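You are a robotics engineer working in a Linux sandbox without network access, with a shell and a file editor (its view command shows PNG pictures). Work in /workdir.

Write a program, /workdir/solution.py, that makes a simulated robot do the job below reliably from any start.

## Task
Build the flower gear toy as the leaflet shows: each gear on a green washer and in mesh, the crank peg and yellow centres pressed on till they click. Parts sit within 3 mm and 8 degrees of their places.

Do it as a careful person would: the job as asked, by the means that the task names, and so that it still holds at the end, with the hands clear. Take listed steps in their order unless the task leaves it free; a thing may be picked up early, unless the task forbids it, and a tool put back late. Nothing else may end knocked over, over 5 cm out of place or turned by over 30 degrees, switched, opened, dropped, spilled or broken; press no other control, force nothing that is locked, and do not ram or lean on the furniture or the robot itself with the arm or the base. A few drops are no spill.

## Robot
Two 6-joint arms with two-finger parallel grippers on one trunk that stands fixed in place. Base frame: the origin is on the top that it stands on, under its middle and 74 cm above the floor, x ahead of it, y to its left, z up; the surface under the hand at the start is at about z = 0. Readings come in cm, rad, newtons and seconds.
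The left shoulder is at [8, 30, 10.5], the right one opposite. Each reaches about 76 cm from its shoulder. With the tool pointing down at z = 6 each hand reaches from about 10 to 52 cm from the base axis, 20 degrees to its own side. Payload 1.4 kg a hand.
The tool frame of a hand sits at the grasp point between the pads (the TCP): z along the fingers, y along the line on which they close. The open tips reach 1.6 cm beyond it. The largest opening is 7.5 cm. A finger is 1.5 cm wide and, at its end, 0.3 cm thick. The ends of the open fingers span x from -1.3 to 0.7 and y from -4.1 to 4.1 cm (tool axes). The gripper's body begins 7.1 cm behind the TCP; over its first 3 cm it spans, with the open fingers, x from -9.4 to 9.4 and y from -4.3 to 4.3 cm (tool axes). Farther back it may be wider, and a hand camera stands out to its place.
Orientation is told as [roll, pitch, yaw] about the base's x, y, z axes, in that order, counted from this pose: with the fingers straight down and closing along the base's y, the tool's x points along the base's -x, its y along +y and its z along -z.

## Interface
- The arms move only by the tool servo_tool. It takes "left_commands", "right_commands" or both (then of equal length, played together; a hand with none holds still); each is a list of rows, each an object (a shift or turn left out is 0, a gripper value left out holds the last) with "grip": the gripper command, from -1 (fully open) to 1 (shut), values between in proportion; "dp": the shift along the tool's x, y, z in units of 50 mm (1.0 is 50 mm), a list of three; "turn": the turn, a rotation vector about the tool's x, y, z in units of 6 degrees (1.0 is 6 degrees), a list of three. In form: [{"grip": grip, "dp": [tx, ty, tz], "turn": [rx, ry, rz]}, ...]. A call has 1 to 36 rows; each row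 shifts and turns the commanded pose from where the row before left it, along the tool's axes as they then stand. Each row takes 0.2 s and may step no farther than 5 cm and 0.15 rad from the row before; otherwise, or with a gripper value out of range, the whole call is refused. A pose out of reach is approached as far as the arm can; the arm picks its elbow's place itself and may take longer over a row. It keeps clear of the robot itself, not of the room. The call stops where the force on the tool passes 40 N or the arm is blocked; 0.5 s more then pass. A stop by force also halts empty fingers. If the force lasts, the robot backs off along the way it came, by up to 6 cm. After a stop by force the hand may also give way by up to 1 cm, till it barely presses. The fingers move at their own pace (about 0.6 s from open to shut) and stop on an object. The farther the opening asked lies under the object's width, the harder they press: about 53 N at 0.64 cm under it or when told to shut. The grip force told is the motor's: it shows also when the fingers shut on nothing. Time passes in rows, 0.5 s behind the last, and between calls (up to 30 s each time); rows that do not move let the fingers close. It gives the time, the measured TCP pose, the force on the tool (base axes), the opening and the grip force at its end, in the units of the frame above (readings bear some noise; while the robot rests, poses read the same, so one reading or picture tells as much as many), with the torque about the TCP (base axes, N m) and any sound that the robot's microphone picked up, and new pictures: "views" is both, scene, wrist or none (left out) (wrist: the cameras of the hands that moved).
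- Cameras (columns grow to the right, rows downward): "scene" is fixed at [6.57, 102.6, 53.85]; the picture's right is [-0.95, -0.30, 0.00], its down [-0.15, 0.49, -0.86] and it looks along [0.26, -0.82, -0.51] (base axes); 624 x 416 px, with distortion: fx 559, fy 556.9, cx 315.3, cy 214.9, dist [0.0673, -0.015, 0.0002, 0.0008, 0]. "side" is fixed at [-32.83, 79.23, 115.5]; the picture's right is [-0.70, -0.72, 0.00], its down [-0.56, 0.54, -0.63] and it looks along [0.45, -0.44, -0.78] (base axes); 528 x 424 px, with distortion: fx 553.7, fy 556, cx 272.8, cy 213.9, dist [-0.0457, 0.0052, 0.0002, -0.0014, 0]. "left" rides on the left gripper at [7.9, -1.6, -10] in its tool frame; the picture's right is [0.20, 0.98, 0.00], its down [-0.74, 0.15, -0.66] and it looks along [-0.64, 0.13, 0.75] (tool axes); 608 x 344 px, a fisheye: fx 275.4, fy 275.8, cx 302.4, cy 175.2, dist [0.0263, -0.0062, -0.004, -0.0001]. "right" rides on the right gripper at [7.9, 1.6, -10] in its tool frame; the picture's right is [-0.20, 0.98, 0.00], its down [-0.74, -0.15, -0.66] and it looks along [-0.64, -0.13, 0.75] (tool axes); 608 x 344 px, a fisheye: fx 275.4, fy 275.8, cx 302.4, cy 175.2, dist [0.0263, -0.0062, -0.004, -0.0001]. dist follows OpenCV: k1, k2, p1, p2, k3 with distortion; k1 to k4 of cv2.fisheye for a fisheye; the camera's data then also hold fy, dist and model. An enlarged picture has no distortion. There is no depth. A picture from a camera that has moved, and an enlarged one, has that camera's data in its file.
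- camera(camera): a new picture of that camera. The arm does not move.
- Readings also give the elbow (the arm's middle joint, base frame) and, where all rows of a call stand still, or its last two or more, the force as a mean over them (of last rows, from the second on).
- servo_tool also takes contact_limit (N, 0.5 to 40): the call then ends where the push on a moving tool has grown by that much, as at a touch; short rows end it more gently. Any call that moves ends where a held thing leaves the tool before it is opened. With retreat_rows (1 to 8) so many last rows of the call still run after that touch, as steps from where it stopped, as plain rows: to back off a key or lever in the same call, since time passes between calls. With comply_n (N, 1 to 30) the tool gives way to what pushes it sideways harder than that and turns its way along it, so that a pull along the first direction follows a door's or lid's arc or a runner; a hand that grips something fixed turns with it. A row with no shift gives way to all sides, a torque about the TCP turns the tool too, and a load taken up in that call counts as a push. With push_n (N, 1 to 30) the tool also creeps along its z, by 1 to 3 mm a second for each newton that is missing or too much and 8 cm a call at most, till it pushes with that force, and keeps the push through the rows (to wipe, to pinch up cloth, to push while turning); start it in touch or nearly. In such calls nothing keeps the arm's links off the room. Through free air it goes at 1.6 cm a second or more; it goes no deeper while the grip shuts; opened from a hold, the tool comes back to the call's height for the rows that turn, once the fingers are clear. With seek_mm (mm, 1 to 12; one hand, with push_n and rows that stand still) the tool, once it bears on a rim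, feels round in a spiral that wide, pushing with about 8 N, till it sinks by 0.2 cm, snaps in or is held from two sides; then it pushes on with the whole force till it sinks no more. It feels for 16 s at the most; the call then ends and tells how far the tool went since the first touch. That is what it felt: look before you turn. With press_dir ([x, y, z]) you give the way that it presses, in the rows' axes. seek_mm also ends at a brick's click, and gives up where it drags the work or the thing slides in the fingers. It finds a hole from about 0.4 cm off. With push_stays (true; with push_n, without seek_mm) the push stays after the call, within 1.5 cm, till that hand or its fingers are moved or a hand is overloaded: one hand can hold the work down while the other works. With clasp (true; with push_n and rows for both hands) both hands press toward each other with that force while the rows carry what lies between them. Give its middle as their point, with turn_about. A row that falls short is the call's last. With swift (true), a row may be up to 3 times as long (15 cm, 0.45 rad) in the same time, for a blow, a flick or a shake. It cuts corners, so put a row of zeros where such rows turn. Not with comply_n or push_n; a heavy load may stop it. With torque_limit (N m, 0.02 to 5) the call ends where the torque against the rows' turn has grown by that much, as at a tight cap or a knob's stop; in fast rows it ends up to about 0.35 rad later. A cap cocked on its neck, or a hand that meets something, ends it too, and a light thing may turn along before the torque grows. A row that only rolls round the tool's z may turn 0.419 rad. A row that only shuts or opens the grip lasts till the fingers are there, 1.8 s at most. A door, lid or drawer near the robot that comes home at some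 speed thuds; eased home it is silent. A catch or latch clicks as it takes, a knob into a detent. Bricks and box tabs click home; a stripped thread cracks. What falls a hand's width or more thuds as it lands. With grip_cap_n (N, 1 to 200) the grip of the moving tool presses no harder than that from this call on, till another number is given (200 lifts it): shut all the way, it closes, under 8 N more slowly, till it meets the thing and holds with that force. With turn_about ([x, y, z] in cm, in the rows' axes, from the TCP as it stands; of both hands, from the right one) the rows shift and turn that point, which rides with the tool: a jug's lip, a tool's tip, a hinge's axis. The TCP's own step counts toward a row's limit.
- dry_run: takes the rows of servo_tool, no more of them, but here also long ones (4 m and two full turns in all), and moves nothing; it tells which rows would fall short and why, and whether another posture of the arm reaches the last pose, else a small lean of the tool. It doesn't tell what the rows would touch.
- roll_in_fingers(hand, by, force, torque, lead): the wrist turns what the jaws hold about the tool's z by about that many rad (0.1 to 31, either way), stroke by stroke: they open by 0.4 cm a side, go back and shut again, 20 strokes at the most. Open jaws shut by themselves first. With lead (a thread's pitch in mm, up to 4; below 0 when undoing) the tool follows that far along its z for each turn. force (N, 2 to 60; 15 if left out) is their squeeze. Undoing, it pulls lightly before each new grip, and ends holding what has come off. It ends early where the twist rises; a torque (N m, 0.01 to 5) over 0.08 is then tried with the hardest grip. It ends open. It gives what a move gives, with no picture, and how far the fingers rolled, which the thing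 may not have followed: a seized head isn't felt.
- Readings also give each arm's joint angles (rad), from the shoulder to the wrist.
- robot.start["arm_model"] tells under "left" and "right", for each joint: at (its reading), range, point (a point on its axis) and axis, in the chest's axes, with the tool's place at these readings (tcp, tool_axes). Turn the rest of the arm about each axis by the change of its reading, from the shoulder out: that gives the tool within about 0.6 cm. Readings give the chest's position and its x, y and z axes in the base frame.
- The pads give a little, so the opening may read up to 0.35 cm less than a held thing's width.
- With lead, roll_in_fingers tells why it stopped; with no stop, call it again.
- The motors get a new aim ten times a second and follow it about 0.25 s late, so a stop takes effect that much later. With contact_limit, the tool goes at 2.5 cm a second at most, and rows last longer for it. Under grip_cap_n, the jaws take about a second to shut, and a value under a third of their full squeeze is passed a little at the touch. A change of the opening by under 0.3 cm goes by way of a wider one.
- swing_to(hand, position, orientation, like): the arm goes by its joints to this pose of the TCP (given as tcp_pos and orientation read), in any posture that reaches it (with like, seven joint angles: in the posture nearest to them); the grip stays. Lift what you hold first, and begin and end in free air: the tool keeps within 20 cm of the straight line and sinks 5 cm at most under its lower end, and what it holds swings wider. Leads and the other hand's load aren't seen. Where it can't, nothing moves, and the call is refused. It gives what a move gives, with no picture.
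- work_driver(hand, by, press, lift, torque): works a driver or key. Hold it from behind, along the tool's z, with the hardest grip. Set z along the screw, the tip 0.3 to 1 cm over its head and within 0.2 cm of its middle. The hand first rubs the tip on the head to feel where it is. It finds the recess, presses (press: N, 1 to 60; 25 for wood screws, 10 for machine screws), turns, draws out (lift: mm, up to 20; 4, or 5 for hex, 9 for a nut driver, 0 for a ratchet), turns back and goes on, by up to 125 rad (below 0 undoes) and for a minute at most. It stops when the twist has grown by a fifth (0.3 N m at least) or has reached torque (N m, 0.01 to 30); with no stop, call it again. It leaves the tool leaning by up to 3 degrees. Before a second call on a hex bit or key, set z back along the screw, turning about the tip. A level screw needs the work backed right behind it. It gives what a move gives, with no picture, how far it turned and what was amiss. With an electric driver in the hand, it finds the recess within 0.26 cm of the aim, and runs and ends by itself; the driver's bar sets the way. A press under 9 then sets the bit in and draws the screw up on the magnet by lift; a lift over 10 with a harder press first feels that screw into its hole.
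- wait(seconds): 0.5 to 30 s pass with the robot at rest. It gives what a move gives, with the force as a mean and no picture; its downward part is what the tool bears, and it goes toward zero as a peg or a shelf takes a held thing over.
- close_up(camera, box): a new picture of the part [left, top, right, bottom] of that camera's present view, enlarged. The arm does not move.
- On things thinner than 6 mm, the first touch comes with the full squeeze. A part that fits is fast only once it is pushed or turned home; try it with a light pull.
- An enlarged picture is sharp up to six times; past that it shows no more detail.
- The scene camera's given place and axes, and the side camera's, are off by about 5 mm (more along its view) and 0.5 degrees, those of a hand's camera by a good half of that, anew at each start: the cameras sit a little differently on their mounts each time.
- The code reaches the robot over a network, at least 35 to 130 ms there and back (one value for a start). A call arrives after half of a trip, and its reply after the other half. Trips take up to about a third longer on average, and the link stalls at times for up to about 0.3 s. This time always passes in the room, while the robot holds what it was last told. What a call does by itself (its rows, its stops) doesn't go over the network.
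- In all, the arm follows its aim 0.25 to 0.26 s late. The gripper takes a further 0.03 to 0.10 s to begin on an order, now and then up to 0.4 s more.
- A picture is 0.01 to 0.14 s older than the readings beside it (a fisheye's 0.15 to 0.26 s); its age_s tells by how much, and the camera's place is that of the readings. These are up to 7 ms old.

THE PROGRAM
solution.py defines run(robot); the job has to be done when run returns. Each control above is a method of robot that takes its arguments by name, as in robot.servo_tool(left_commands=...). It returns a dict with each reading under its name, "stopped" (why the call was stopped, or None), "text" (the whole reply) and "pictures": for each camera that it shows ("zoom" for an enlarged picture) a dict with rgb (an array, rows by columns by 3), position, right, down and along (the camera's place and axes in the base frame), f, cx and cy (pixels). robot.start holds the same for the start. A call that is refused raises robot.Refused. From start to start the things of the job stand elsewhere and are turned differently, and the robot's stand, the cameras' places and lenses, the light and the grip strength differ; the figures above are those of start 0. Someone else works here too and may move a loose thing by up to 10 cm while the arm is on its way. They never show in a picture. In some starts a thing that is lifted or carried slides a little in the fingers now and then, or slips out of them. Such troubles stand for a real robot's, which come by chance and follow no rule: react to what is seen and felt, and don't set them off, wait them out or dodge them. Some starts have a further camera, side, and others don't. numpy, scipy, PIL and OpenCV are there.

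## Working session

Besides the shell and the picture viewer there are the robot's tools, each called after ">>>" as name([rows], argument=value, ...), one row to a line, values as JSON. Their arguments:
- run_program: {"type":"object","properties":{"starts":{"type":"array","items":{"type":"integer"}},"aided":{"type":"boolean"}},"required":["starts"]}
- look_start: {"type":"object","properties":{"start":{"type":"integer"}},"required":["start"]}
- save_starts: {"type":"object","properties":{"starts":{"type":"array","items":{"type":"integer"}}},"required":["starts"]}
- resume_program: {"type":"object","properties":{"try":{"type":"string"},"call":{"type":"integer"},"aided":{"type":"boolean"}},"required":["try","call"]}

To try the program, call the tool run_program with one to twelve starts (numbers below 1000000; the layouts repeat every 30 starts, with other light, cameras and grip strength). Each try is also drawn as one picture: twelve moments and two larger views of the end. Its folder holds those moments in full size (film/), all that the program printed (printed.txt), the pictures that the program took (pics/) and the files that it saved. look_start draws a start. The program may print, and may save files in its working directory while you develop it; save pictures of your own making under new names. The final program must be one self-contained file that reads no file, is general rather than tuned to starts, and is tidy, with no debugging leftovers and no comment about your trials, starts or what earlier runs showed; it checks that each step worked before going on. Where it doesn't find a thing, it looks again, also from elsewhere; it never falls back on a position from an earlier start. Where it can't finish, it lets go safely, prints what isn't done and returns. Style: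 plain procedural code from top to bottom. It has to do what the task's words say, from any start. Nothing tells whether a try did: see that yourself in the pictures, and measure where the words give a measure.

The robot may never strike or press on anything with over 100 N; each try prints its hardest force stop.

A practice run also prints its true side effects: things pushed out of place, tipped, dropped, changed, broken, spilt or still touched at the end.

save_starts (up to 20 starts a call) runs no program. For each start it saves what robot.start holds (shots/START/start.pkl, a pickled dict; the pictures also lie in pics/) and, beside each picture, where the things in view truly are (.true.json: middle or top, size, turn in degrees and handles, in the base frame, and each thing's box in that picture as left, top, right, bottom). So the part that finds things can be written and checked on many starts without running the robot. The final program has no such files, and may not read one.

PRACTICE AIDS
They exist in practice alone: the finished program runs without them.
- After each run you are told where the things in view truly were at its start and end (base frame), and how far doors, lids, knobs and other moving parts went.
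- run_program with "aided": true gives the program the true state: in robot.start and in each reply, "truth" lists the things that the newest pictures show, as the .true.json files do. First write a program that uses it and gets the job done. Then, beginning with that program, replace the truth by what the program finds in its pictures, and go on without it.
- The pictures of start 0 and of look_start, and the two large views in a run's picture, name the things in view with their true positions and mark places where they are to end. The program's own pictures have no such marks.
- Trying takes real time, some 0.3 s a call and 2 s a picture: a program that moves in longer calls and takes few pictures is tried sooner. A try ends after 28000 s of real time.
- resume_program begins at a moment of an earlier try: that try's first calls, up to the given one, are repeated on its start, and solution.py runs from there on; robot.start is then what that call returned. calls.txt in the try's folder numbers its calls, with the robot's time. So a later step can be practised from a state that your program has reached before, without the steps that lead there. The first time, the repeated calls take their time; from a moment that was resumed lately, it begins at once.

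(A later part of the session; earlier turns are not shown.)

>>> run_program(starts=[9,3,0,24], aided=true)

```text
start 9: the program ran to its end; ended at 2696 s after 1791 calls; force stops 0; side effects: none; picture: runs/022_start9/film.png
truly, at the start (base frame, cm): gear board middle [32.0, 6.0, 2.9], turned -90.0 degrees; leaf washer middle [17.3, 10.9, 0.5], turned 120.0 degrees; petal gear middle [22.3, 41.2, 1.0], turned 146.0 degrees; leaf washer middle [29.9, -19.8, 0.5], turned 112.0 degrees; petal gear middle [7.0, 11.1, 1.0], turned -15.0 degrees; leaf washer middle [43.0, -17.6, 0.5], turned 119.0 degrees; petal gear middle [44.1, -2.9, 1.0], turned 96.0 degrees; leaf washer middle [45.4, 11.7, 0.5], turned 138.0 degrees; petal gear middle [13.8, 22.7, 1.0], turned 151.0 degrees; leaf washer middle [20.2, -22.2, 0.5], turned 121.0 degrees; petal gear middle [39.7, 29.2, 1.0], turned -26.0 degrees; flower centre middle [15.7, -2.3, 0.6], turned 35.0 degrees; flower centre middle [23.4, -10.3, 0.6], turned 24.0 degrees; flower centre middle [38.7, -11.9, 0.6], turned -23.0 degrees; flower centre middle [31.0, -28.0, 0.6], turned -70.0 degrees; crank peg middle [16.1, 3.5, 1.7], turned -6.0 degrees
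truly, at the end (base frame, cm): gear board middle [32.0, 6.0, 2.9], turned -90.0 degrees; leaf washer middle [34.1, 9.7, 2.8], turned 162.0 degrees; petal gear middle [31.5, 14.0, 4.2], turned 116.0 degrees; leaf washer middle [34.0, 2.5, 2.8], turned 167.0 degrees; petal gear middle [34.2, 9.7, 4.2], turned 12.0 degrees; leaf washer middle [31.3, 6.2, 2.8], turned 143.0 degrees; petal gear middle [31.4, 6.1, 4.2], turned 100.0 degrees; leaf washer middle [31.5, 14.0, 2.8], turned 164.0 degrees; petal gear middle [34.1, 2.4, 4.2], turned 92.0 degrees; leaf washer middle [31.4, -2.0, 2.8], turned 173.0 degrees; petal gear middle [31.5, -2.0, 4.2], turned -96.0 degrees; flower centre middle [8.3, -18.0, 0.6], turned -155.0 degrees; flower centre middle [15.7, -2.3, 0.6], turned 35.0 degrees; flower centre middle [23.4, -10.3, 0.6], turned 24.0 degrees; flower centre middle [38.7, -11.9, 0.6], turned -23.0 degrees; flower centre middle [31.0, -28.0, 0.6], turned -70.0 degrees
Not done: teal 10

start 3: the program ran to its end; ended at 1305 s after 821 calls; force stops 0; side effects: none; picture: runs/022_start3/film.png
truly, at the start (base frame, cm): gear board middle [31.8, 2.6, 2.9], turned -91.0 degrees; leaf washer middle [44.5, 9.1, 0.5], turned -148.0 degrees; petal gear middle [40.7, 29.5, 1.0], turned 36.0 degrees; leaf washer middle [20.9, -14.7, 0.5], turned 151.0 degrees; petal gear middle [10.2, 10.6, 1.0], turned -82.0 degrees; leaf washer middle [28.5, -17.9, 0.5], turned 93.0 degrees; petal gear middle [31.6, 41.5, 1.0], turned -18.0 degrees; leaf washer middle [18.2, -3.0, 0.5], turned -147.0 degrees; petal gear middle [41.1, 20.5, 1.0], turned 7.0 degrees; leaf washer middle [43.4, -14.9, 0.5], turned 113.0 degrees; petal gear middle [29.3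, 25.6, 1.0], turned 174.0 degrees; flower centre middle [45.4, -1.2, 0.6], turned 158.0 degrees; flower centre middle [20.4, 7.1, 0.6], turned 70.0 degrees; flower centre middle [45.8, -29.0, 0.6], turned -84.0 degrees; flower centre middle [30.3, -28.1, 0.6], turned -68.0 degrees; flower centre middle [16.5, -25.2, 0.6], turned 168.0 degrees
truly, at the end (base frame, cm): gear board middle [31.8, 2.6, 2.9], turned -91.0 degrees; petal gear middle [31.5, 10.6, 4.1], turned 2.0 degrees; leaf washer middle [31.1, 2.8, 2.8], turned 143.0 degrees; petal gear middle [34.1, 6.3, 4.2], turned -82.0 degrees; leaf washer middle [31.2, -5.3, 2.8], turned 99.0 degrees; petal gear middle [31.2, 2.7, 4.2], turned -83.0 degrees; leaf washer middle [34.0, 6.2, 2.8], turned -124.0 degrees; petal gear middle [33.8, -1.0, 4.2], turned -84.0 degrees; leaf washer middle [33.8, -0.9, 2.8], turned 141.0 degrees; petal gear middle [31.3, -5.4, 4.2], turned 48.0 degrees; flower centre middle [34.1, 6.3, 5.8], turned -157.0 degrees; flower centre middle [31.4, 10.6, 5.8], turned 122.0 degrees; flower centre middle [31.2, -5.4, 5.8], turned 111.0 degrees; flower centre middle [33.8, -1.0, 5.8], turned -21.0 degrees; flower centre middle [31.2, 2.7, 5.8], turned -39.0 degrees; crank peg middle [33.5, 10.7, 5.7], turned 104.0 degrees
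Done

start 0: the program ran to its end; ended at 2520 s after 1643 calls; force stops 0; side effects: none; picture: runs/022_start0/film.png
truly, at the start (base frame, cm): gear board middle [41.1, 24.2, 2.9], turned -93.0 degrees; leaf washer middle [21.0, 26.6, 0.5], turned -40.0 degrees; petal gear middle [43.6, 58.9, 1.0], turned 12.0 degrees; leaf washer middle [30.8, -11.2, 0.5], turned -160.0 degrees; petal gear middle [28.5, 54.0, 1.0], turned -111.0 degrees; leaf washer middle [43.2, 6.3, 0.5], turned 22.0 degrees; petal gear middle [45.4, 44.4, 1.0], turned -40.0 degrees; leaf washer middle [32.6, -4.6, 0.5], turned 109.0 degrees; petal gear middle [29.3, 38.6, 1.0], turned 167.0 degrees; leaf washer middle [40.5, -6.5, 0.5], turned 49.0 degrees; petal gear middle [15.0, 43.2, 1.0], turned 122.0 degrees; flower centre middle [24.8, 8.7, 0.6], turned -1.0 degrees; flower centre middle [27.3, -1.5, 0.6], turned -115.0 degrees; flower centre middle [18.8, -15.5, 0.6], turned 110.0 degrees; flower centre middle [19.1, 35.1, 0.6], turned -133.0 degrees; flower centre middle [29.2, 17.4, 0.6], turned -2.0 degrees
truly, at the end (base frame, cm): gear board middle [41.1, 24.2, 2.9], turned -93.0 degrees; leaf washer middle [41.0, 32.2, 2.8], turned -78.0 degrees; petal gear middle [41.0, 32.3, 4.2], turned -52.0 degrees; leaf washer middle [40.3, 16.2, 2.8], turned -92.0 degrees; petal gear middle [43.4, 27.8, 4.2], turned -105.0 degrees; petal gear middle [40.5, 24.3, 4.2], turned -127.0 degrees; leaf washer middle [40.4, 24.4, 2.8], turned 172.0 degrees; petal gear middle [43.0, 20.5, 4.2], turned -179.0 degrees; leaf washer middle [43.0, 20.6, 2.8], turned 75.0 degrees; petal gear middle [40.3, 16.2, 4.2], turned -5.0 degrees; flower centre middle [24.8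, 8.7, 0.6], turned -1.0 degrees; flower centre middle [27.3, -1.5, 0.6], turned -115.0 degrees; flower centre middle [18.8, -15.5, 0.6], turned 110.0 degrees; flower centre middle [19.1, 35.1, 0.6], turned -133.0 degrees; flower centre middle [29.2, 17.4, 0.6], turned -2.0 degrees; crank peg middle [36.7, 0.3, 1.7], turned 69.0 degrees
Not done: teal 10

start 24: the program ran to its end; ended at 361 s after 207 calls; force stops 4, the hardest at 40 N; side effects: none; picture: runs/022_start24/film.png
truly, at the start (base frame, cm): gear board middle [32.0, 11.0, 2.9], turned -90.0 degrees; leaf washer middle [41.8, -7.3, 0.5], turned 42.0 degrees; petal gear middle [28.6, 54.9, 1.0], turned 53.0 degrees; leaf washer middle [13.1, -2.9, 0.5], turned 122.0 degrees; petal gear middle [32.1, 28.5, 1.0], turned 90.0 degrees; leaf washer middle [25.0, -11.6, 0.5], turned -124.0 degrees; petal gear middle [40.4, 31.3, 1.0], turned -176.0 degrees; leaf washer middle [18.1, 3.3, 0.5], turned -39.0 degrees; petal gear middle [24.8, 38.1, 1.0], turned 155.0 degrees; leaf washer middle [32.6, -16.8, 0.5], turned -178.0 degrees; petal gear middle [7.2, 15.4, 1.0], turned -51.0 degrees; flower centre middle [12.7, -21.8, 0.6], turned 98.0 degrees; flower centre middle [59.4, -13.3, 0.6], turned -62.0 degrees; flower centre middle [45.7, 7.3, 0.6], turned -85.0 degrees; flower centre middle [19.8, 12.4, 0.6], turned 50.0 degrees; flower centre middle [48.1, -13.6, 0.6], turned 10.0 degrees
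truly, at the end (base frame, cm): gear board middle [32.0, 11.0, 2.9], turned -90.0 degrees; leaf washer middle [41.8, -7.3, 0.5], turned 42.0 degrees; petal gear middle [28.6, 54.9, 1.0], turned 53.0 degrees; leaf washer middle [13.1, -2.9, 0.5], turned 122.0 degrees; petal gear middle [32.1, 28.5, 1.0], turned 90.0 degrees; leaf washer middle [25.0, -11.6, 0.5], turned -124.0 degrees; petal gear middle [40.4, 31.3, 1.0], turned -176.0 degrees; leaf washer middle [18.2, 3.6, 0.5], turned -32.0 degrees; petal gear middle [24.8, 38.1, 1.0], turned 155.0 degrees; leaf washer middle [32.6, -16.8, 0.5], turned -178.0 degrees; petal gear middle [7.2, 15.4, 1.0], turned -51.0 degrees; flower centre middle [12.7, -21.8, 0.6], turned 98.0 degrees; flower centre middle [59.4, -13.3, 0.6], turned -62.0 degrees; flower centre middle [45.7, 7.3, 0.6], turned -85.0 degrees; flower centre middle [19.8, 12.4, 0.6], turned 50.0 degrees; flower centre middle [48.1, -13.6, 0.6], turned 10.0 degrees
!! stopped 117.8 stopped in row 5 (left hand): the force on the tool passed its limit at 40 N (the readings are from after the stop); the commanded pose is now the measured one None
!! stopped 222.0 stopped in row 5 (left hand): the force on the tool passed its limit at 40 N (the readings are from after the stop); the commanded pose is now the measured one None
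!! stopped 229.8 stopped in row 5 (left hand): the force on the tool passed its limit at 40 N (the readings are from after the stop); the commanded pose is now the measured one None
!! stopped 286.1 stopped in row 5 (left hand): the force on the tool passed its limit at 40 N (the readings are from after the stop); the commanded pose is now the measured one None
Not done: green 0
```

View /workdir/runs/022_start3/film.png

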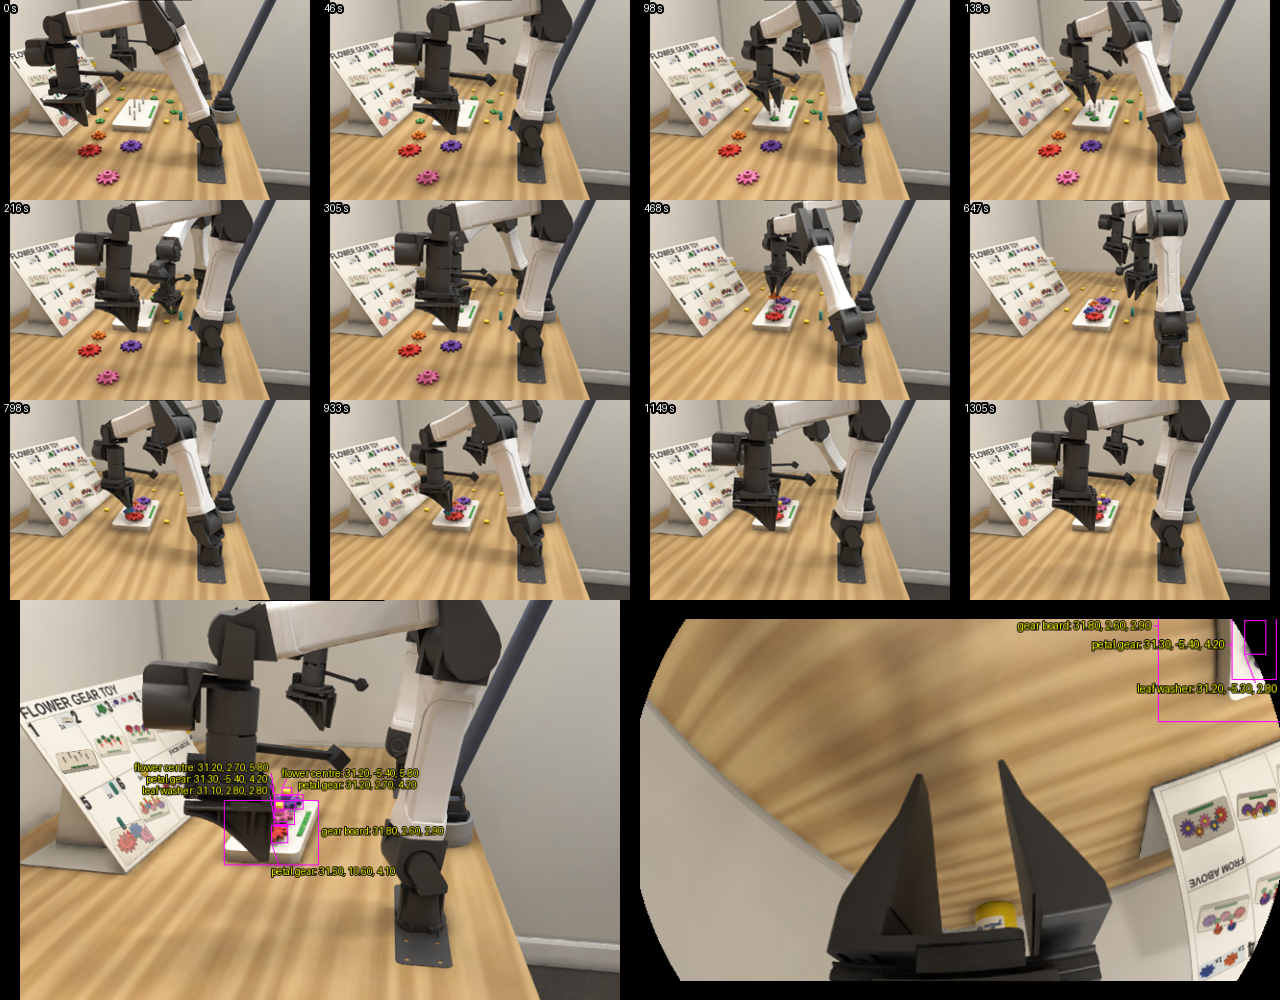

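```bash
cd /workdir && wc -l runs/022_*/log.txt && grep -E "^(==|!)|plan|stud|phases|search|leaflet" runs/022_start3/log.txt | cut -c1-200
```

```text
  3782 runs/022_start0/log.txt
   412 runs/022_start24/log.txt
  1787 runs/022_start3/log.txt
  4149 runs/022_start9/log.txt
 10130 total
   leaflet 0.9514731 [50.5  1. ] -4.0
   leaflet 0.9624797 [51.  1.] -4.0
   plan green [43.92  8.98] left 1.5 lean 0 yaw -25 None
   plan green [44.08  8.86] left 1.1 lean 0 yaw -25 None
== placed green 98s -0.04 turn 0.5 true ([31.4, 10.5, 2.8], 0, -128.0)
   plan green [17.81 -3.04] left 1.5 lean 0 yaw 16 None
   plan green [17.71 -3.14] left 1.1 lean 0 yaw 17 None
== placed green 138s -0.06 turn 7.5 true ([34.0, 6.2, 2.8], 0, -124.0)
   plan green [ 20.37 -14.89] right 1.5 lean 0 yaw 17 None
   plan green [ 20.15 -14.88] right 1.1 lean 0 yaw 16 None
   plan green [17.88 -2.98] right 1.5 lean 0 yaw 0 None
   plan green [18.1  -3.06] right 1.1 lean 0 yaw -3 None
   plan green [18.   -2.77] right 1.5 lean 0 yaw 0 None
   plan green [18.22 -2.97] right 1.1 lean 0 yaw -3 None
== placed green 238s -0.1 turn -0.1 true ([31.1, 2.8, 2.8], 0, 143.0)
   plan green [ 42.79 -15.31] right 1.8 lean 0 yaw 41 None
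   plan green [ 42.64 -15.65] right 1.3 lean 0 yaw 33 None
== placed green 268s -0.08 turn 0.3 true ([33.7, -0.9, 2.8], 0, 141.0)
   plan green [ 27.55 -18.15] right 1.5 lean 0 yaw 7 None
   plan green [ 27.68 -18.47] right 1.1 lean 0 yaw 8 None
== placed green 307s -0.08 turn 1.0 true ([31.2, -5.3, 2.8], 0, 99.0)
   phases purple []
   plan purple [28.85 25.24] left 0.8 lean 0 yaw 0 None
   plan purple [28.81 25.19] left 0.6 lean 0 yaw 0 None
== placed purple 352s -0.05 turn -0.8 true ([31.2, -5.4, 4.2], 0, 48.0)
   phases pink [0.]
   plan pink [31.25 41.21] left 0.4 lean 0 yaw 0 None
   plan pink [31.41 41.06] left 0.0 lean 0 yaw 0 None
== placed pink 398s -0.04 turn -0.6 true ([31.1, 2.7, 4.2], 0, -88.0)
   phases red [0.]
   plan red [40.22 29.31] left 0.4 lean 0 yaw 0 None
  #73 stud [3.29 3.18 0.99 1.01 0.54 0.62 0.89 0.89 0.73 1.12 1.21 1.93] yaw - true -30
   plan red [40.28 28.95] left 0.0 lean 0 yaw 15 None
== placed red 442s -0.01 turn 0.6 true ([31.4, 10.6, 4.2], 0, -7.0)
   phases orange [-0.4  0.4]
   plan orange [40.66 19.84] left 1.6 lean 0 yaw 0 None
   plan orange [40.67 20.01] left 1.2 lean 0 yaw 0 None
== placed orange 485s -0.07 turn -3.0 true ([33.8, -1.0, 4.2], 0, -84.0)
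   phases blue [ 0.43 -0.43]
   plan blue [ 9.54 10.55] left 1.5 lean 0 yaw 20 None
   plan blue [ 9.53 10.27] left 1.1 lean 0 yaw 10 None
== placed blue 528s 0.0 turn -2.0 true ([34.0, 6.3, 4.2], 0, -70.0)
   plan teal [14.82  3.67] left inf lean 0 yaw -110 None
   plan teal [14.96  2.97] left 0.1 lean 0 yaw 0 None
   plan teal [14.59  3.25] left 0.1 lean 0 yaw 0 None
   plan teal [18.01 -0.03] left 0.8 lean 0 yaw -61 None
   plan teal [18.1  -0.18] left 0.1 lean 0 yaw 0 None
   plan teal [18.07 -0.02] left 0.9 lean 0 yaw -67 None
   plan teal [18.06 -0.19] left 0.1 lean 0 yaw 0 None
   plan teal [17.95  0.11] left 0.9 lean 0 yaw -66 None
   plan teal [17.93 -0.01] left 0.1 lean 0 yaw 0 None
== placed teal 936s -0.1 turn -3.2 true None
   plan yellow [19.74  6.76] left 1.2 lean 0 yaw 0 None
   plan yellow [19.78  6.67] left 0.8 lean 0 yaw 0 None
== placed yellow 971s 0.02 turn -1.2 true ([31.4, 10.6, 5.8], 0, 122.0)
   plan yellow [44.72 -1.88] left 1.1 lean 10 yaw 0 None
   plan yellow [44.65 -1.88] left 0.7 lean 10 yaw 0 None
   plan yellow [21.11 -0.03] left 1.2 lean 0 yaw -96 None
   plan yellow [21.11 -0.23] left 0.2 lean 0 yaw -30 None
== placed yellow 1040s -0.05 turn 0.5 true ([34.1, 6.3, 5.8], 0, -157.0)
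   plan yellow [ 15.75 -25.52] right 1.9 lean 0 yaw -40 None
   plan yellow [ 15.54 -25.62] right 1.7 lean 0 yaw -40 None
   plan yellow [21.01  0.29] left 0.6 lean 0 yaw -24 None
   plan yellow [21.02  0.11] left 0.2 lean 0 yaw -30 None
== placed yellow 1122s -0.01 turn -2.8 true ([31.2, 2.7, 5.8], 0, -39.0)
   plan yellow [ 29.37 -28.67] right 0.4 lean 0 yaw 0 None
   plan yellow [ 29.39 -28.6 ] right 0.0 lean 0 yaw 0 None
== placed yellow 1192s -0.04 turn 1.5 true ([33.8, -1.0, 5.8], 0, -21.0)
   plan yellow [ 44.84 -29.55] right 0.4 lean 0 yaw 0 None
   plan yellow [ 44.55 -29.67] right 0.0 lean 0 yaw 0 None
   plan yellow [20.91  0.01] right 0.5 lean 0 yaw 34 None
   plan yellow [20.94  0.08] right 0.1 lean 0 yaw 30 None
   plan yellow [20.93  0.16] left 1.2 lean 0 yaw -71 None
   plan yellow [20.98 -0.03] left 0.4 lean 0 yaw -30 None
== placed yellow 1300s -0.03 turn 2.8 true ([31.2, -5.4, 5.8], 0, 111.0)
```

```bash
cd /workdir && for s in 9 3 0 24; do ls -l --time-style=full-iso runs/022_start$s/ | awk '{print $7,$9}' | tr '\n' ' '; echo; ls runs/022_start$s/pics/*.png | wc -l; done; head -30 runs/022_start3/calls.txt; nproc; du -sh runs
```

```text
  00:00:00.000000000 calls.txt 00:12:32.016897423 film 00:00:00.000000000 film.png 00:10:48.840893867 log.txt 00:10:34.593031221 pics 00:10:44.956893734 printed.txt 22:08:18.758952975 solution.py 00:10:49.648893895 trace.pkl 
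732
  00:00:00.000000000 calls.txt 22:51:46.456730424 film 00:00:00.000000000 film.png 22:51:06.280729040 log.txt 22:51:02.342288655 pics 22:51:02.524728910 printed.txt 22:08:18.671766510 solution.py 22:51:06.876729060 trace.pkl 
315
  00:00:00.000000000 calls.txt 23:57:26.132866203 film 00:00:00.000000000 film.png 23:56:00.440863249 log.txt 23:55:43.321250958 pics 23:55:56.388863110 printed.txt 22:08:18.148049166 solution.py 23:56:01.904863300 trace.pkl 
698
  00:00:00.000000000 calls.txt 22:16:10.312656803 film 00:00:00.000000000 film.png 22:15:53.296656217 log.txt 22:15:42.908924849 pics 22:15:50.192656110 printed.txt 22:08:18.951087351 solution.py 22:15:53.344656219 trace.pkl 
75
1 0.9 s swing_to
2 2.9 s servo_tool
3 3.0 s close_up
4 6.9 s servo_tool
5 7.0 s close_up
6 12.5 s servo_tool
7 15.9 s servo_tool
8 16.7 s swing_to
9 18.7 s servo_tool
10 18.8 s close_up
11 22.6 s servo_tool
12 22.6 s close_up
13 28.0 s servo_tool
14 31.4 s servo_tool
15 38.5 s dry_run
16 41.9 s servo_tool
17 42.5 s dry_run
18 45.5 s servo_tool
19 45.7 s dry_run
20 49.5 s servo_tool
21 57.7 s dry_run
22 60.9 s servo_tool
23 61.0 s dry_run
24 64.7 s servo_tool
25 65.8 s dry_run
26 67.5 s servo_tool
27 69.7 s servo_tool
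28 71.5 s servo_tool
29 73.1 s servo_tool
30 75.3 s servo_tool
2
2.9G	runs
```

```bash
cd /workdir && sed -n 1,150p runs/022_start24/log.txt | cut -c1-170
```

```text
      . 3s c2 l lag [-3 -7  5 10 12 -7] w 6.98 F [ 2. -0.  1.]  {"left joints allow a turn about the tool's z of": [2.094, -2.094]}
      . 7s c4 l lag [ 5 -4  1 10  4  5] w 2.98 F [ 2. -0.  1.]  {"left joints allow a turn about the tool's z of": [3.491, -0.873]}
      . 12s c6 l lag [ -3   9 -11  -9   0 -12] w 0.37 F [-2.  1. -1.]  {"left joints allow a turn about the tool's z of": [1.571, -2.793]}
      . 16s c7 l lag [  9 -10  10 -13  -2   4] w 0.37 F [ 2. -1.  2.]  {"left joints allow a turn about the tool's z of": [2.269, -2.094]}
      . 19s c9 r lag [  1 -13  13 -12  -8  14] w 7.03 F [ 2. -0.  1.]  {"right joints allow a turn about the tool's z of": [2.094, -2.094]}
      . 23s c11 r lag [ -9 -11   8   7   3  -7] w 3.02 F [1. 1. 1.]  {"right joints allow a turn about the tool's z of": [0.873, -3.491]}
  #0 tips [-13.13  -2.46 -17.44  -2.45]
      . 28s c13 r lag [ 8  9 -9 -8 -4  7] w 0.39 F [-2. -2. -1.]  {"right joints allow a turn about the tool's z of": [2.793, -1.571]}
      . 32s c14 r lag [ -2 -11  12 -13   1  -9] w 0.39 F [2. 0. 1.]  {"right joints allow a turn about the tool's z of": [2.094, -2.269]}
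   finds [0.24 0.21 0.74 0.21 0.62 0.6  0.2  0.23]
   board 0.74 0.74 [0. 0. 0.]
  #1 sight board len 104.5 share 0.93 noise 0.20 d [-4.38 -3.45  8.31] [ 0.75 -1.58 -1.09]
   board 0.67 0.5 [0.25 0.5  0.  ]
  #2 sight board len 89.6 share 0.80 noise 0.20 d [1.51 4.42 0.92] [-0.13 -0.53 -0.02]
   board 0.61 -0.02 [-0.5   1.5  -0.07]
  #3 sight board len 88.7 share 0.79 noise 0.20 d [-0.39 12.22  5.86] [ 1.89  0.74 -1.88]
   board 0.13 0.11 [-0.25 -0.5   0.  ]
   board 0.23 0.23 [-0.25  0.    0.  ]
  #4 sight board len 23.5 share 0.21 noise 0.20 d [-1.5  -0.48  1.84] [0.07 0.25 0.11]
   board 0.14 0.13 [0.25 0.   0.  ]
  #5 sight board len 24.7 share 0.22 noise 0.20 d [ 2.17  0.84 -0.84] [-0.13  0.11 -0.09]
   board 0.03 0.01 [9.5  7.25 0.24]
   board 0.03 0.0 [12.    4.75  0.24]
   leaflet 0.92518437 [55.  11.5] 6.000000000000001
   go 0 99 [10.83  1.5 ] 1.5
      . 42s c16 l lag [ 0  6 -8 -1 -4 -2] w 7.06 F [-1.  1. -1.]  {"left joints allow a turn about the tool's z of": [2.094, -2.094]}
   board 0.68 0.64 [ 0.   -0.25  0.  ]
  #6 sight board len 94.0 share 0.81 noise 0.20 d [-1.87 -2.35 -0.91] [-0.19  0.19  0.1 ]
   go 0 99 [2.51 9.65] 2.24
      . 46s c19 l lag [-2 -2  5  2 -3  2] w 7.06 F [1. 0. 1.]  {"left joints allow a turn about the tool's z of": [2.094, -2.269]}
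   go 0 99 [15.65  1.53] 1.53
      . 50s c21 r lag [ 1  8 -7 -4 -3  5] w 7.01 F [-1. -2. -1.]  {"right joints allow a turn about the tool's z of": [2.094, -2.094]}
  #7 tips [ 1.63 -0.24 -0.85  0.58]
   board 0.73 0.58 [-0.75 -0.25  0.  ]
  #8 sight board len 98.1 share 0.84 noise 0.20 d [ 3.8  -0.6   2.85] [-0.03  0.81 -0.15]
   leaflet 0.9307016 [54.5 12. ] 8.0
   plan green [17.53  3.35] left 1.5 lean 0 yaw 4 None
   go 0 99 [ 2.79 14.03] 1.94
      . 62s c24 r lag [-1 -1  7 -1  2 -1] w 7.01 F [0. 0. 1.]  {"right joints allow a turn about the tool's z of": [2.094, -2.269]}
   go 0 99 [9.68 4.94] 2.95
      . 66s c26 l lag [-5 -2  0 -5 12  1] w 5.06 F [ 0. -0. -0.]  {"left joints allow a turn about the tool's z of": [2.094, -2.094]}
  #9 tips [61.7   3.   -1.8  18.76]
   board 0.61 -0.06 [0.25 1.5  0.  ]
  #10 sight board len 77.5 share 0.67 noise 0.20 d [ 1.26 -2.07  1.05] [ 0.21 -0.57  0.55]
   plan green [17.81  3.78] left 1.1 lean 0 yaw 12 None
   go None 99 [6.29 1.  ] 1.0
      . 70s c29 l lag [ -4  10   8 -12  11  13] w 5.06 F [ 1. -0.  1.]  {"left joints allow a turn about the tool's z of": [2.269, -1.92]}
   located green loose 0.91 [-0.18 -0.84 -0.05]
  #11 sight green len 11.3 share 0.89 noise 0.38 d [-2.01 -6.64  1.96] [-0.54  0.1  -2.56]
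      . 72s c30 l lag [  8  15  15 -16  13   1] w 5.06 F [-1. -2.  4.]  {"left joints allow a turn about the tool's z of": [2.269, -1.92]}
   located green loose 0.9 [-0.42 -0.    0.  ]
  #12 sight green len 11.1 share 0.87 noise 0.29 d [-4.27  1.69  1.78] [-0.47  0.02 -1.01]
      . 74s c31 l lag [  3  35  35 -47  13  12] w 5.03 F [ 0. -0. 12.]  {"left joints allow a turn about the tool's z of": [2.269, -1.92]}
      . 76s c32 l lag [  2  49  57 -82  17  12] w 5.03 F [ 1. -2. 18.]  {"left joints allow a turn about the tool's z of": [2.269, -1.92]}
   touch 1.69 0.5 0.09
   astride [0.2  0.11 1.69]
! pick failed False 5.03
      . 78s c33 l lag [  3  15  12 -15  19   8] w 5.04 F [-1.  1.  3.]  {"left joints allow a turn about the tool's z of": [2.269, -1.92]}
      . 79s c34 l lag [  3  15  11 -15  19   8] w 5.04 F [-1.  1.  4.]  {"left joints allow a turn about the tool's z of": [2.269, -1.92]}
      . 80s c35 l lag [ -4 -18  -4   1   6  -1] w 5.04 F [-1.  3. -1.]  {"left joints allow a turn about the tool's z of": [2.269, -1.92]}
   plan green [17.81  3.78] left 1.5 lean 0 yaw 12 None
   go None 99 [2.78 4.94] 2.78
      . 83s c37 l lag [  3 -14  -7   5   1   7] w 5.04 F [ 0. -1. -1.]  {"left joints allow a turn about the tool's z of": [2.269, -1.92]}
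  #13 tips [51.87 -0.53 -5.12  4.11]
   board 0.61 0.39 [0.5 0.5 0. ]
  #14 sight board len 76.7 share 0.65 noise 0.20 d [-0.04 -2.17  2.9 ] [ 0.24 -0.84 -0.12]
   plan green [18.09  3.98] left 1.1 lean 0 yaw 11 None
   go None 99 [5.49 1.  ] 1.0
      . 86s c40 l lag [ -9  23  31 -42  14  -3] w 5.02 F [ 2. -1. 10.]  {"left joints allow a turn about the tool's z of": [2.269, -1.92]}
   located green loose 0.91 [-0.24 -1.02 -0.05]
  #15 sight green len 10.7 share 0.86 noise 0.32 d [-2.95 -8.07  2.84] [-0.74  0.09 -2.95]
      . 88s c41 l lag [  7  34  27 -43  32   8] w 5.02 F [-1. -2. 10.]  {"left joints allow a turn about the tool's z of": [2.269, -1.92]}
   located green loose 0.91 [-0.12 -0.06  0.  ]
  #16 sight green len 10.5 share 0.84 noise 0.48 d [-1.52  1.37  2.44] [-0.56  0.06 -0.2 ]
      . 90s c42 l lag [  2  51  48 -76  37  12] w 5.06 F [ 0. -1. 15.]  {"left joints allow a turn about the tool's z of": [2.269, -1.92]}
      . 92s c43 l lag [   2   72   61 -103   39   10] w 5.06 F [ 2. -2. 23.]  {"left joints allow a turn about the tool's z of": [2.269, -1.92]}
   touch 2.52 0.5 0.08
   astride [-0.05 -0.21  2.53]
! pick failed False 5.06
      . 94s c44 l lag [  2  16  11 -15  24   7] w 5.07 F [ 1. -0.  4.]  {"left joints allow a turn about the tool's z of": [2.269, -1.92]}
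      . 96s c45 l lag [  2  16  11 -15  24   7] w 5.07 F [-0. -1.  4.]  {"left joints allow a turn about the tool's z of": [2.269, -1.92]}
      . 97s c46 l lag [ -1 -14 -11   9   7   2] w 5.07 F [ 0.  0. -3.]  {"left joints allow a turn about the tool's z of": [2.269, -1.92]}
   plan green [18.09  3.98] left 1.5 lean 0 yaw 11 None
   go None 99 [3.37 4.94] 3.37
      . 99s c48 l lag [  4 -13  -8   8  10  11] w 5.07 F [-0. -0. -1.]  {"left joints allow a turn about the tool's z of": [2.269, -1.92]}
   board 0.61 0.6 [-0.   -0.25  0.  ]
  #17 sight board len 73.0 share 0.62 noise 0.20 d [ 2.25 -0.58 -1.14] [-0.31 -0.56  0.03]
   plan green [18.05  3.99] left 1.1 lean 0 yaw 11 None
   go None 99 [4.95 1.  ] 1.0
      . 102s c50 l lag [ -3  22  32 -40  -7   6] w 5.03 F [ 2. -1. 10.]  {"left joints allow a turn about the tool's z of": [2.269, -1.92]}
   located green loose 0.91 [-0.12 -0.9  -0.06]
  #18 sight green len 9.6 share 0.77 noise 0.49 d [-1.58 -7.42  2.32] [-0.59  0.11 -3.46]
      . 104s c51 l lag [  7  35  28 -39  25   7] w 5.04 F [-1. -1.  8.]  {"left joints allow a turn about the tool's z of": [2.269, -1.92]}
   located green loose 0.93 [-0.12 -0.06  0.  ]
  #19 sight green len 10.0 share 0.80 noise 0.43 d [-1.48  1.08  2.38] [-0.54  0.15  0.07]
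      . 106s c52 l lag [  4  48  52 -76  28  12] w 5.04 F [ 1. -1. 16.]  {"left joints allow a turn about the tool's z of": [2.269, -1.92]}
      . 108s c53 l lag [   2   65   70 -109   33   12] w 5.05 F [ 1. -1. 23.]  {"left joints allow a turn about the tool's z of": [2.269, -1.92]}
   touch 2.53 0.5 0.07
   astride [ 0.07 -0.15  2.54]
! pick failed False 5.05
      . 111s c54 l lag [  2  20   6 -11  19   6] w 5.04 F [-0.  1.  4.]  {"left joints allow a turn about the tool's z of": [2.269, -1.92]}
      . 112s c55 l lag [  2  20   6 -11  19   6] w 5.04 F [-1.  1.  4.]  {"left joints allow a turn about the tool's z of": [2.269, -1.92]}
      . 113s c56 l lag [ -2 -21   0   1   6   3] w 5.04 F [-1.  1. -2.]  {"left joints allow a turn about the tool's z of": [2.269, -1.92]}
   plan green [18.05  3.99] left 1.5 lean 0 yaw 11 None
   go None 99 [3.6  4.98] 3.6
      . 115s c58 l lag [  1 -15  -2   1   7   3] w 5.04 F [-0. -0. -1.]  {"left joints allow a turn about the tool's z of": [2.269, -1.92]}
   board 0.56 0.56 [-0.   -0.25  0.  ]
  #20 sight board len 72.9 share 0.61 noise 0.20 d [-0.31 -0.3  -0.21] [-0.25 -0.22  0.08]
   plan green [18.06  3.93] left 1.1 lean 0 yaw 11 None
   go None 99 [5.01 1.  ] 1.0
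      . 118s c60 l lag [  4  16  42 -50 -15  -6] w 5.02 F [ 5. -1. 20.] stopped in row 5 (left hand): the force on the tool passed its limit at 40 N (the readings are fro
!! stopped 117.8 stopped in row 5 (left hand): the force on the tool passed its limit at 40 N (the readings are from after the stop); the commanded pose is now the measur
! go failed left [17.97  4.05  3.5 ] [5.01 1.  ] 0.9999999999999857
   plan green [18.06  3.93] left 1.5 lean 0 yaw -25 None
   go None 99 [1.88 4.94] 1.88
      . 122s c63 l lag [ -2 -15  -7   5  -8 -13] w 5.05 F [ 0.  0. -1.]  {"left joints allow a turn about the tool's z of": [1.571, -2.618], 'stops so far': '1, the harde
   board 0.45 0.26 [ 0.25 -0.5   0.  ]
  #21 sight board len 57.2 share 0.48 noise 0.20 d [ 0.07 -1.69  1.41] [ 0.26 -0.4   0.13]
   plan green [17.38  4.07] left 1.1 lean 0 yaw -24 None
   go None 99 [4.81 1.  ] 1.0
      . 125s c65 l lag [ -6  23  25 -32   3  11] w 5.03 F [ 1. -1. 11.]  {"left joints allow a turn about the tool's z of": [1.745, -2.618], 'stops so far': '1, the harde
   located green loose 0.92 [-0.36 -0.78 -0.05]
  #22 sight green len 10.4 share 0.81 noise 0.54 d [-3.23 -6.66  1.74] [-0.48  0.14 -3.03]
      . 127s c66 l lag [  7  34  26 -36  20   9] w 5.07 F [-1. -2.  9.]  {"left joints allow a turn about the tool's z of": [1.571, -2.618], 'stops so far': '1, the harde
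   located green loose 0.93 [-0.06 -0.06  0.  ]
  #23 sight green len 10.9 share 0.87 noise 0.44 d [-0.33  1.05  1.99] [-0.43  0.15 -0.06]
      . 129s c67 l lag [  8  58  40 -64  19   8] w 5.05 F [-2. -1. 16.]  {"left joints allow a turn about the tool's z of": [1.571, -2.618], 'stops so far': '1, the harde
      . 131s c68 l lag [   8   73   61 -100   19    8] w 5.05 F [-1. -3. 24.]  {"left joints allow a turn about the tool's z of": [1.571, -2.618], 'stops so far': '1, the
   touch 2.44 0.5 0.07
   astride [ 0.17 -0.19  2.46]
! pick failed False 5.05
      . 133s c69 l lag [  4  15  12 -15  11   7] w 5.05 F [-0.  0.  4.]  {"left joints allow a turn about the tool's z of": [1.571, -2.618], 'stops so far': '1, the harde
      . 134s c70 l lag [  4  15  12 -15  11   7] w 5.05 F [-0.  1.  4.]  {"left joints allow a turn about the tool's z of": [1.571, -2.618], 'stops so far': '1, the harde
      . 136s c71 l lag [  0  -8 -13  14   3  -2] w 5.05 F [ 0.  2. -2.]  {"left joints allow a turn about the tool's z of": [1.571, -2.618], 'stops so far': '1, the harde
   plan green [17.38  4.07] left 1.5 lean 0 yaw -24 None
   go None 99 [3.34 4.94] 3.34
      . 138s c73 l lag [  3 -15  -7   9   8   7] w 5.05 F [-0. -0. -1.]  {"left joints allow a turn about the tool's z of": [1.745, -2.618], 'stops so far': '1, the harde
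   board 0.41 0.4 [ 0.25  0.25 -0.07]
  #24 sight board len 58.5 share 0.49 noise 0.20 d [ 1.44 -0.36  0.45] [-0.   -0.33  0.04]
   plan green [17.35  4.07] left 1.1 lean 0 yaw -24 None
   go None 99 [4.84 1.  ] 1.0
      . 141s c75 l lag [ -2  18  31 -38 -10  -1] w 5.01 F [ 2. -1. 10.]  {"left joints allow a turn about the tool's z of": [1.745, -2.618], 'stops so far': '1, the harde
   located green loose 0.93 [-0.18 -0.84 -0.06]
  #25 sight green len 10.3 share 0.81 noise 0.63 d [-1.5  -7.13  1.51] [-0.39  0.11 -2.97]
      . 143s c76 l lag [ 11  34  23 -41  17   9] w 5.03 F [-2.  0.  9.]  {"left joints allow a turn about the tool's z of": [1.571, -2.618], 'stops so far': '1, the harde
   located green loose 0.91 [-0.18  0.06  0.  ]
  #26 sight green len 11.2 share 0.88 noise 0.41 d [-1.07  1.69  1.56] [-0.3   0.2  -0.24]
      . 145s c77 l lag [  8  47  51 -80  16  10] w 5.03 F [-1. -3. 18.]  {"left joints allow a turn about the tool's z of": [1.571, -2.618], 'stops so far': '1, the harde
      . 147s c78 l lag [   9   70   63 -107   15    9] w 5.03 F [-1. -2. 23.]  {"left joints allow a turn about the tool's z of": [1.571, -2.618], 'stops so far': '1, the
   touch 2.42 0.5 0.07
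```

```bash
cd /workdir && python3 tmp/tr.py 022_start24 0 7 9 13 && ls runs/022_start24/pics | head -30
```

```text
000_left.json
000_left.png
000_right.json
000_right.png
000_scene.json
000_scene.png
000_side.json
000_side.png
002_left.json
002_left.png
003_zoom.json
003_zoom.png
004_left.json
004_left.png
006_zoom.json
006_zoom.png
007_left.json
007_left.png
011_right.json
011_right.png
013_zoom.json
013_zoom.png
014_right.json
014_right.png
015_zoom.json
015_zoom.png
016_right.json
016_right.png
021_left.json
021_left.png
```

View /workdir/tmp/a.png

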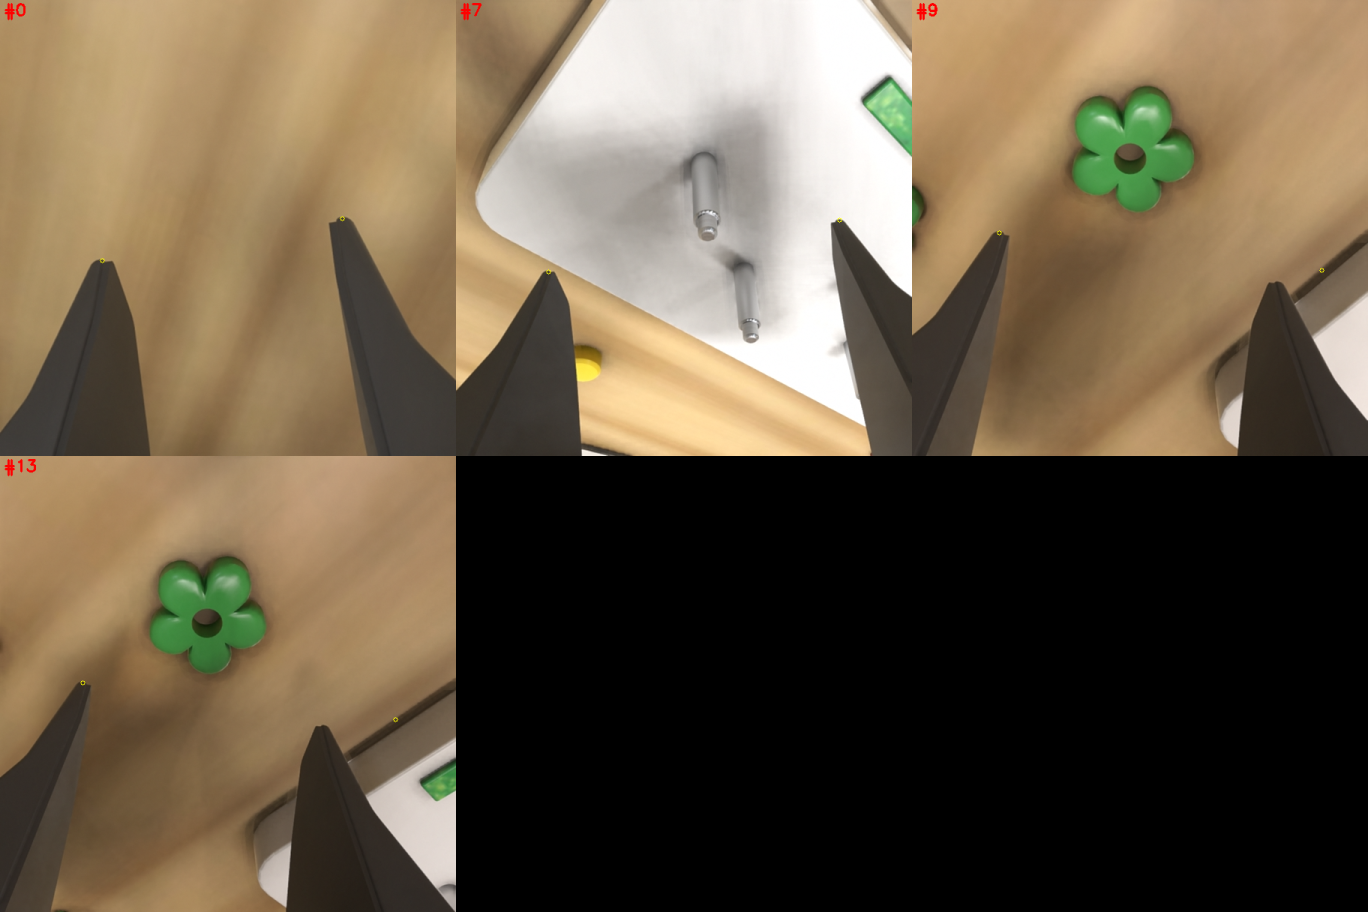

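```bash
cd /workdir && cat tmp/sheet.py; python3 tmp/sheet.py tmp/a.png 4 runs/022_start24/pics/003_zoom.png runs/022_start24/pics/006_zoom.png runs/022_start24/pics/013_zoom.png runs/022_start24/pics/015_zoom.png runs/022_start9/pics/003_zoom.png runs/022_start9/pics/006_zoom.png runs/022_start0/pics/003_zoom.png runs/022_start0/pics/006_zoom.png; cat runs/022_start24/pics/003_zoom.json; ls runs/020_start10/pics | head -40; cat tmp/sv2.py
```

```text
import cv2,sys,numpy as np
out,cols=sys.argv[1],int(sys.argv[2])
ims=[cv2.imread(f) for f in sys.argv[3:]]
H=max(i.shape[0] for i in ims);W=max(i.shape[1] for i in ims)
cs=[]
for f,i in zip(sys.argv[3:],ims):
    c=np.zeros((H,W,3),np.uint8);c[:i.shape[0],:i.shape[1]]=i
    cv2.putText(c,f.split('/')[-1][:-4],(3,14),0,.5,(0,0,255),1);cs.append(c)
while len(cs)%cols: cs.append(np.zeros_like(cs[0]))
cv2.imwrite(out,np.vstack([np.hstack(cs[i:i+cols]) for i in range(0,len(cs),cols)]))
{"position": [18.39, 25.22, 25.33], "right": [0.0498, 0.9986, -0.014], "down": [0.7196, -0.0262, 0.6939], "along": [0.6926, -0.0447, -0.7199], "f": 739.7, "cx": 308.5, "cy": 443.0, "age_s": 0.243}000_left.json
000_left.png
000_right.json
000_right.png
000_scene.json
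000_scene.png
000_side.json
000_side.png
002_left.json
002_left.png
003_zoom.json
003_zoom.png
004_left.json
004_left.png
006_zoom.json
006_zoom.png
007_left.json
007_left.png
011_right.json
011_right.png
013_zoom.json
013_zoom.png
014_right.json
014_right.png
015_zoom.json
015_zoom.png
016_right.json
016_right.png
019_scene.json
019_scene.png
020_side.json
020_side.png
import sys,time;sys.path.insert(0,'/workdir/tmp')
import tr;from tr import *
np.set_printoptions(precision=2,suppress=True,linewidth=200)
V='-v' in sys.argv
def trace(tag,*a):
    if not V: return
    if tag=='sight':
        kind,pic,f,g=a;d=untwist(inverse(g)@f.pose);print('   sight',kind,'len %.1f share %.2f'%(f.length,f.share),d[:3],np.degrees(d[3:]))
    elif tag=='tips': print('   tips',(a[1]-a[2]).ravel())
    else: print('  ',tag,*a)
tr.ns['trace']=trace
def load(n):
    st,out,fx=pickle.load(open(f'/workdir/runs/020_start{n}/survey.pkl','rb'))
    rb=SimpleNamespace(start=st);job=begin(rb);views=[SimpleNamespace(**vars(a)) for a in job.arms]
    for o in out:
        a=job.arms[o['name']=='right'];a.q,a.way,a.opening,a.picture=o['q'],o['way'],o['opening'],balanced(o['picture'])
        views.append(SimpleNamespace(**vars(a)))
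        if 'zoom' in o:
            rb.close_up=lambda **k:{'pictures':{'zoom':o['zoom']}};see_fingertips(job,a)
    T={}
    for o in out:
        for t in o['truth']: T[t['name'],tuple(t['centre'])]=t
    for t in st['truth']: T[t['name'],tuple(t['centre'])]=t
    return job,views,list(T.values())
ALL=(0,5,7,10,13,17,19,20,24,26,27,29)
if __name__=='__main__':
  for n in [int(a) for a in sys.argv[1:] if a!='-v'] or ALL:
    job,views,T=load(n);t0=time.time();ok=find_board(job,views);b=[t for t in T if t['name']=='gear board'][0]
    print(n,ok,job.state[:2]-b['centre'][:2],np.degrees(wrapped(job.state[2]-np.radians(b['yaw']))).round(1),[np.degrees(np.sqrt(np.diag(job.doubt))[a.terms][:6]).round(1) for a in job.arms],'%.1fs'%(time.time()-t0))
```

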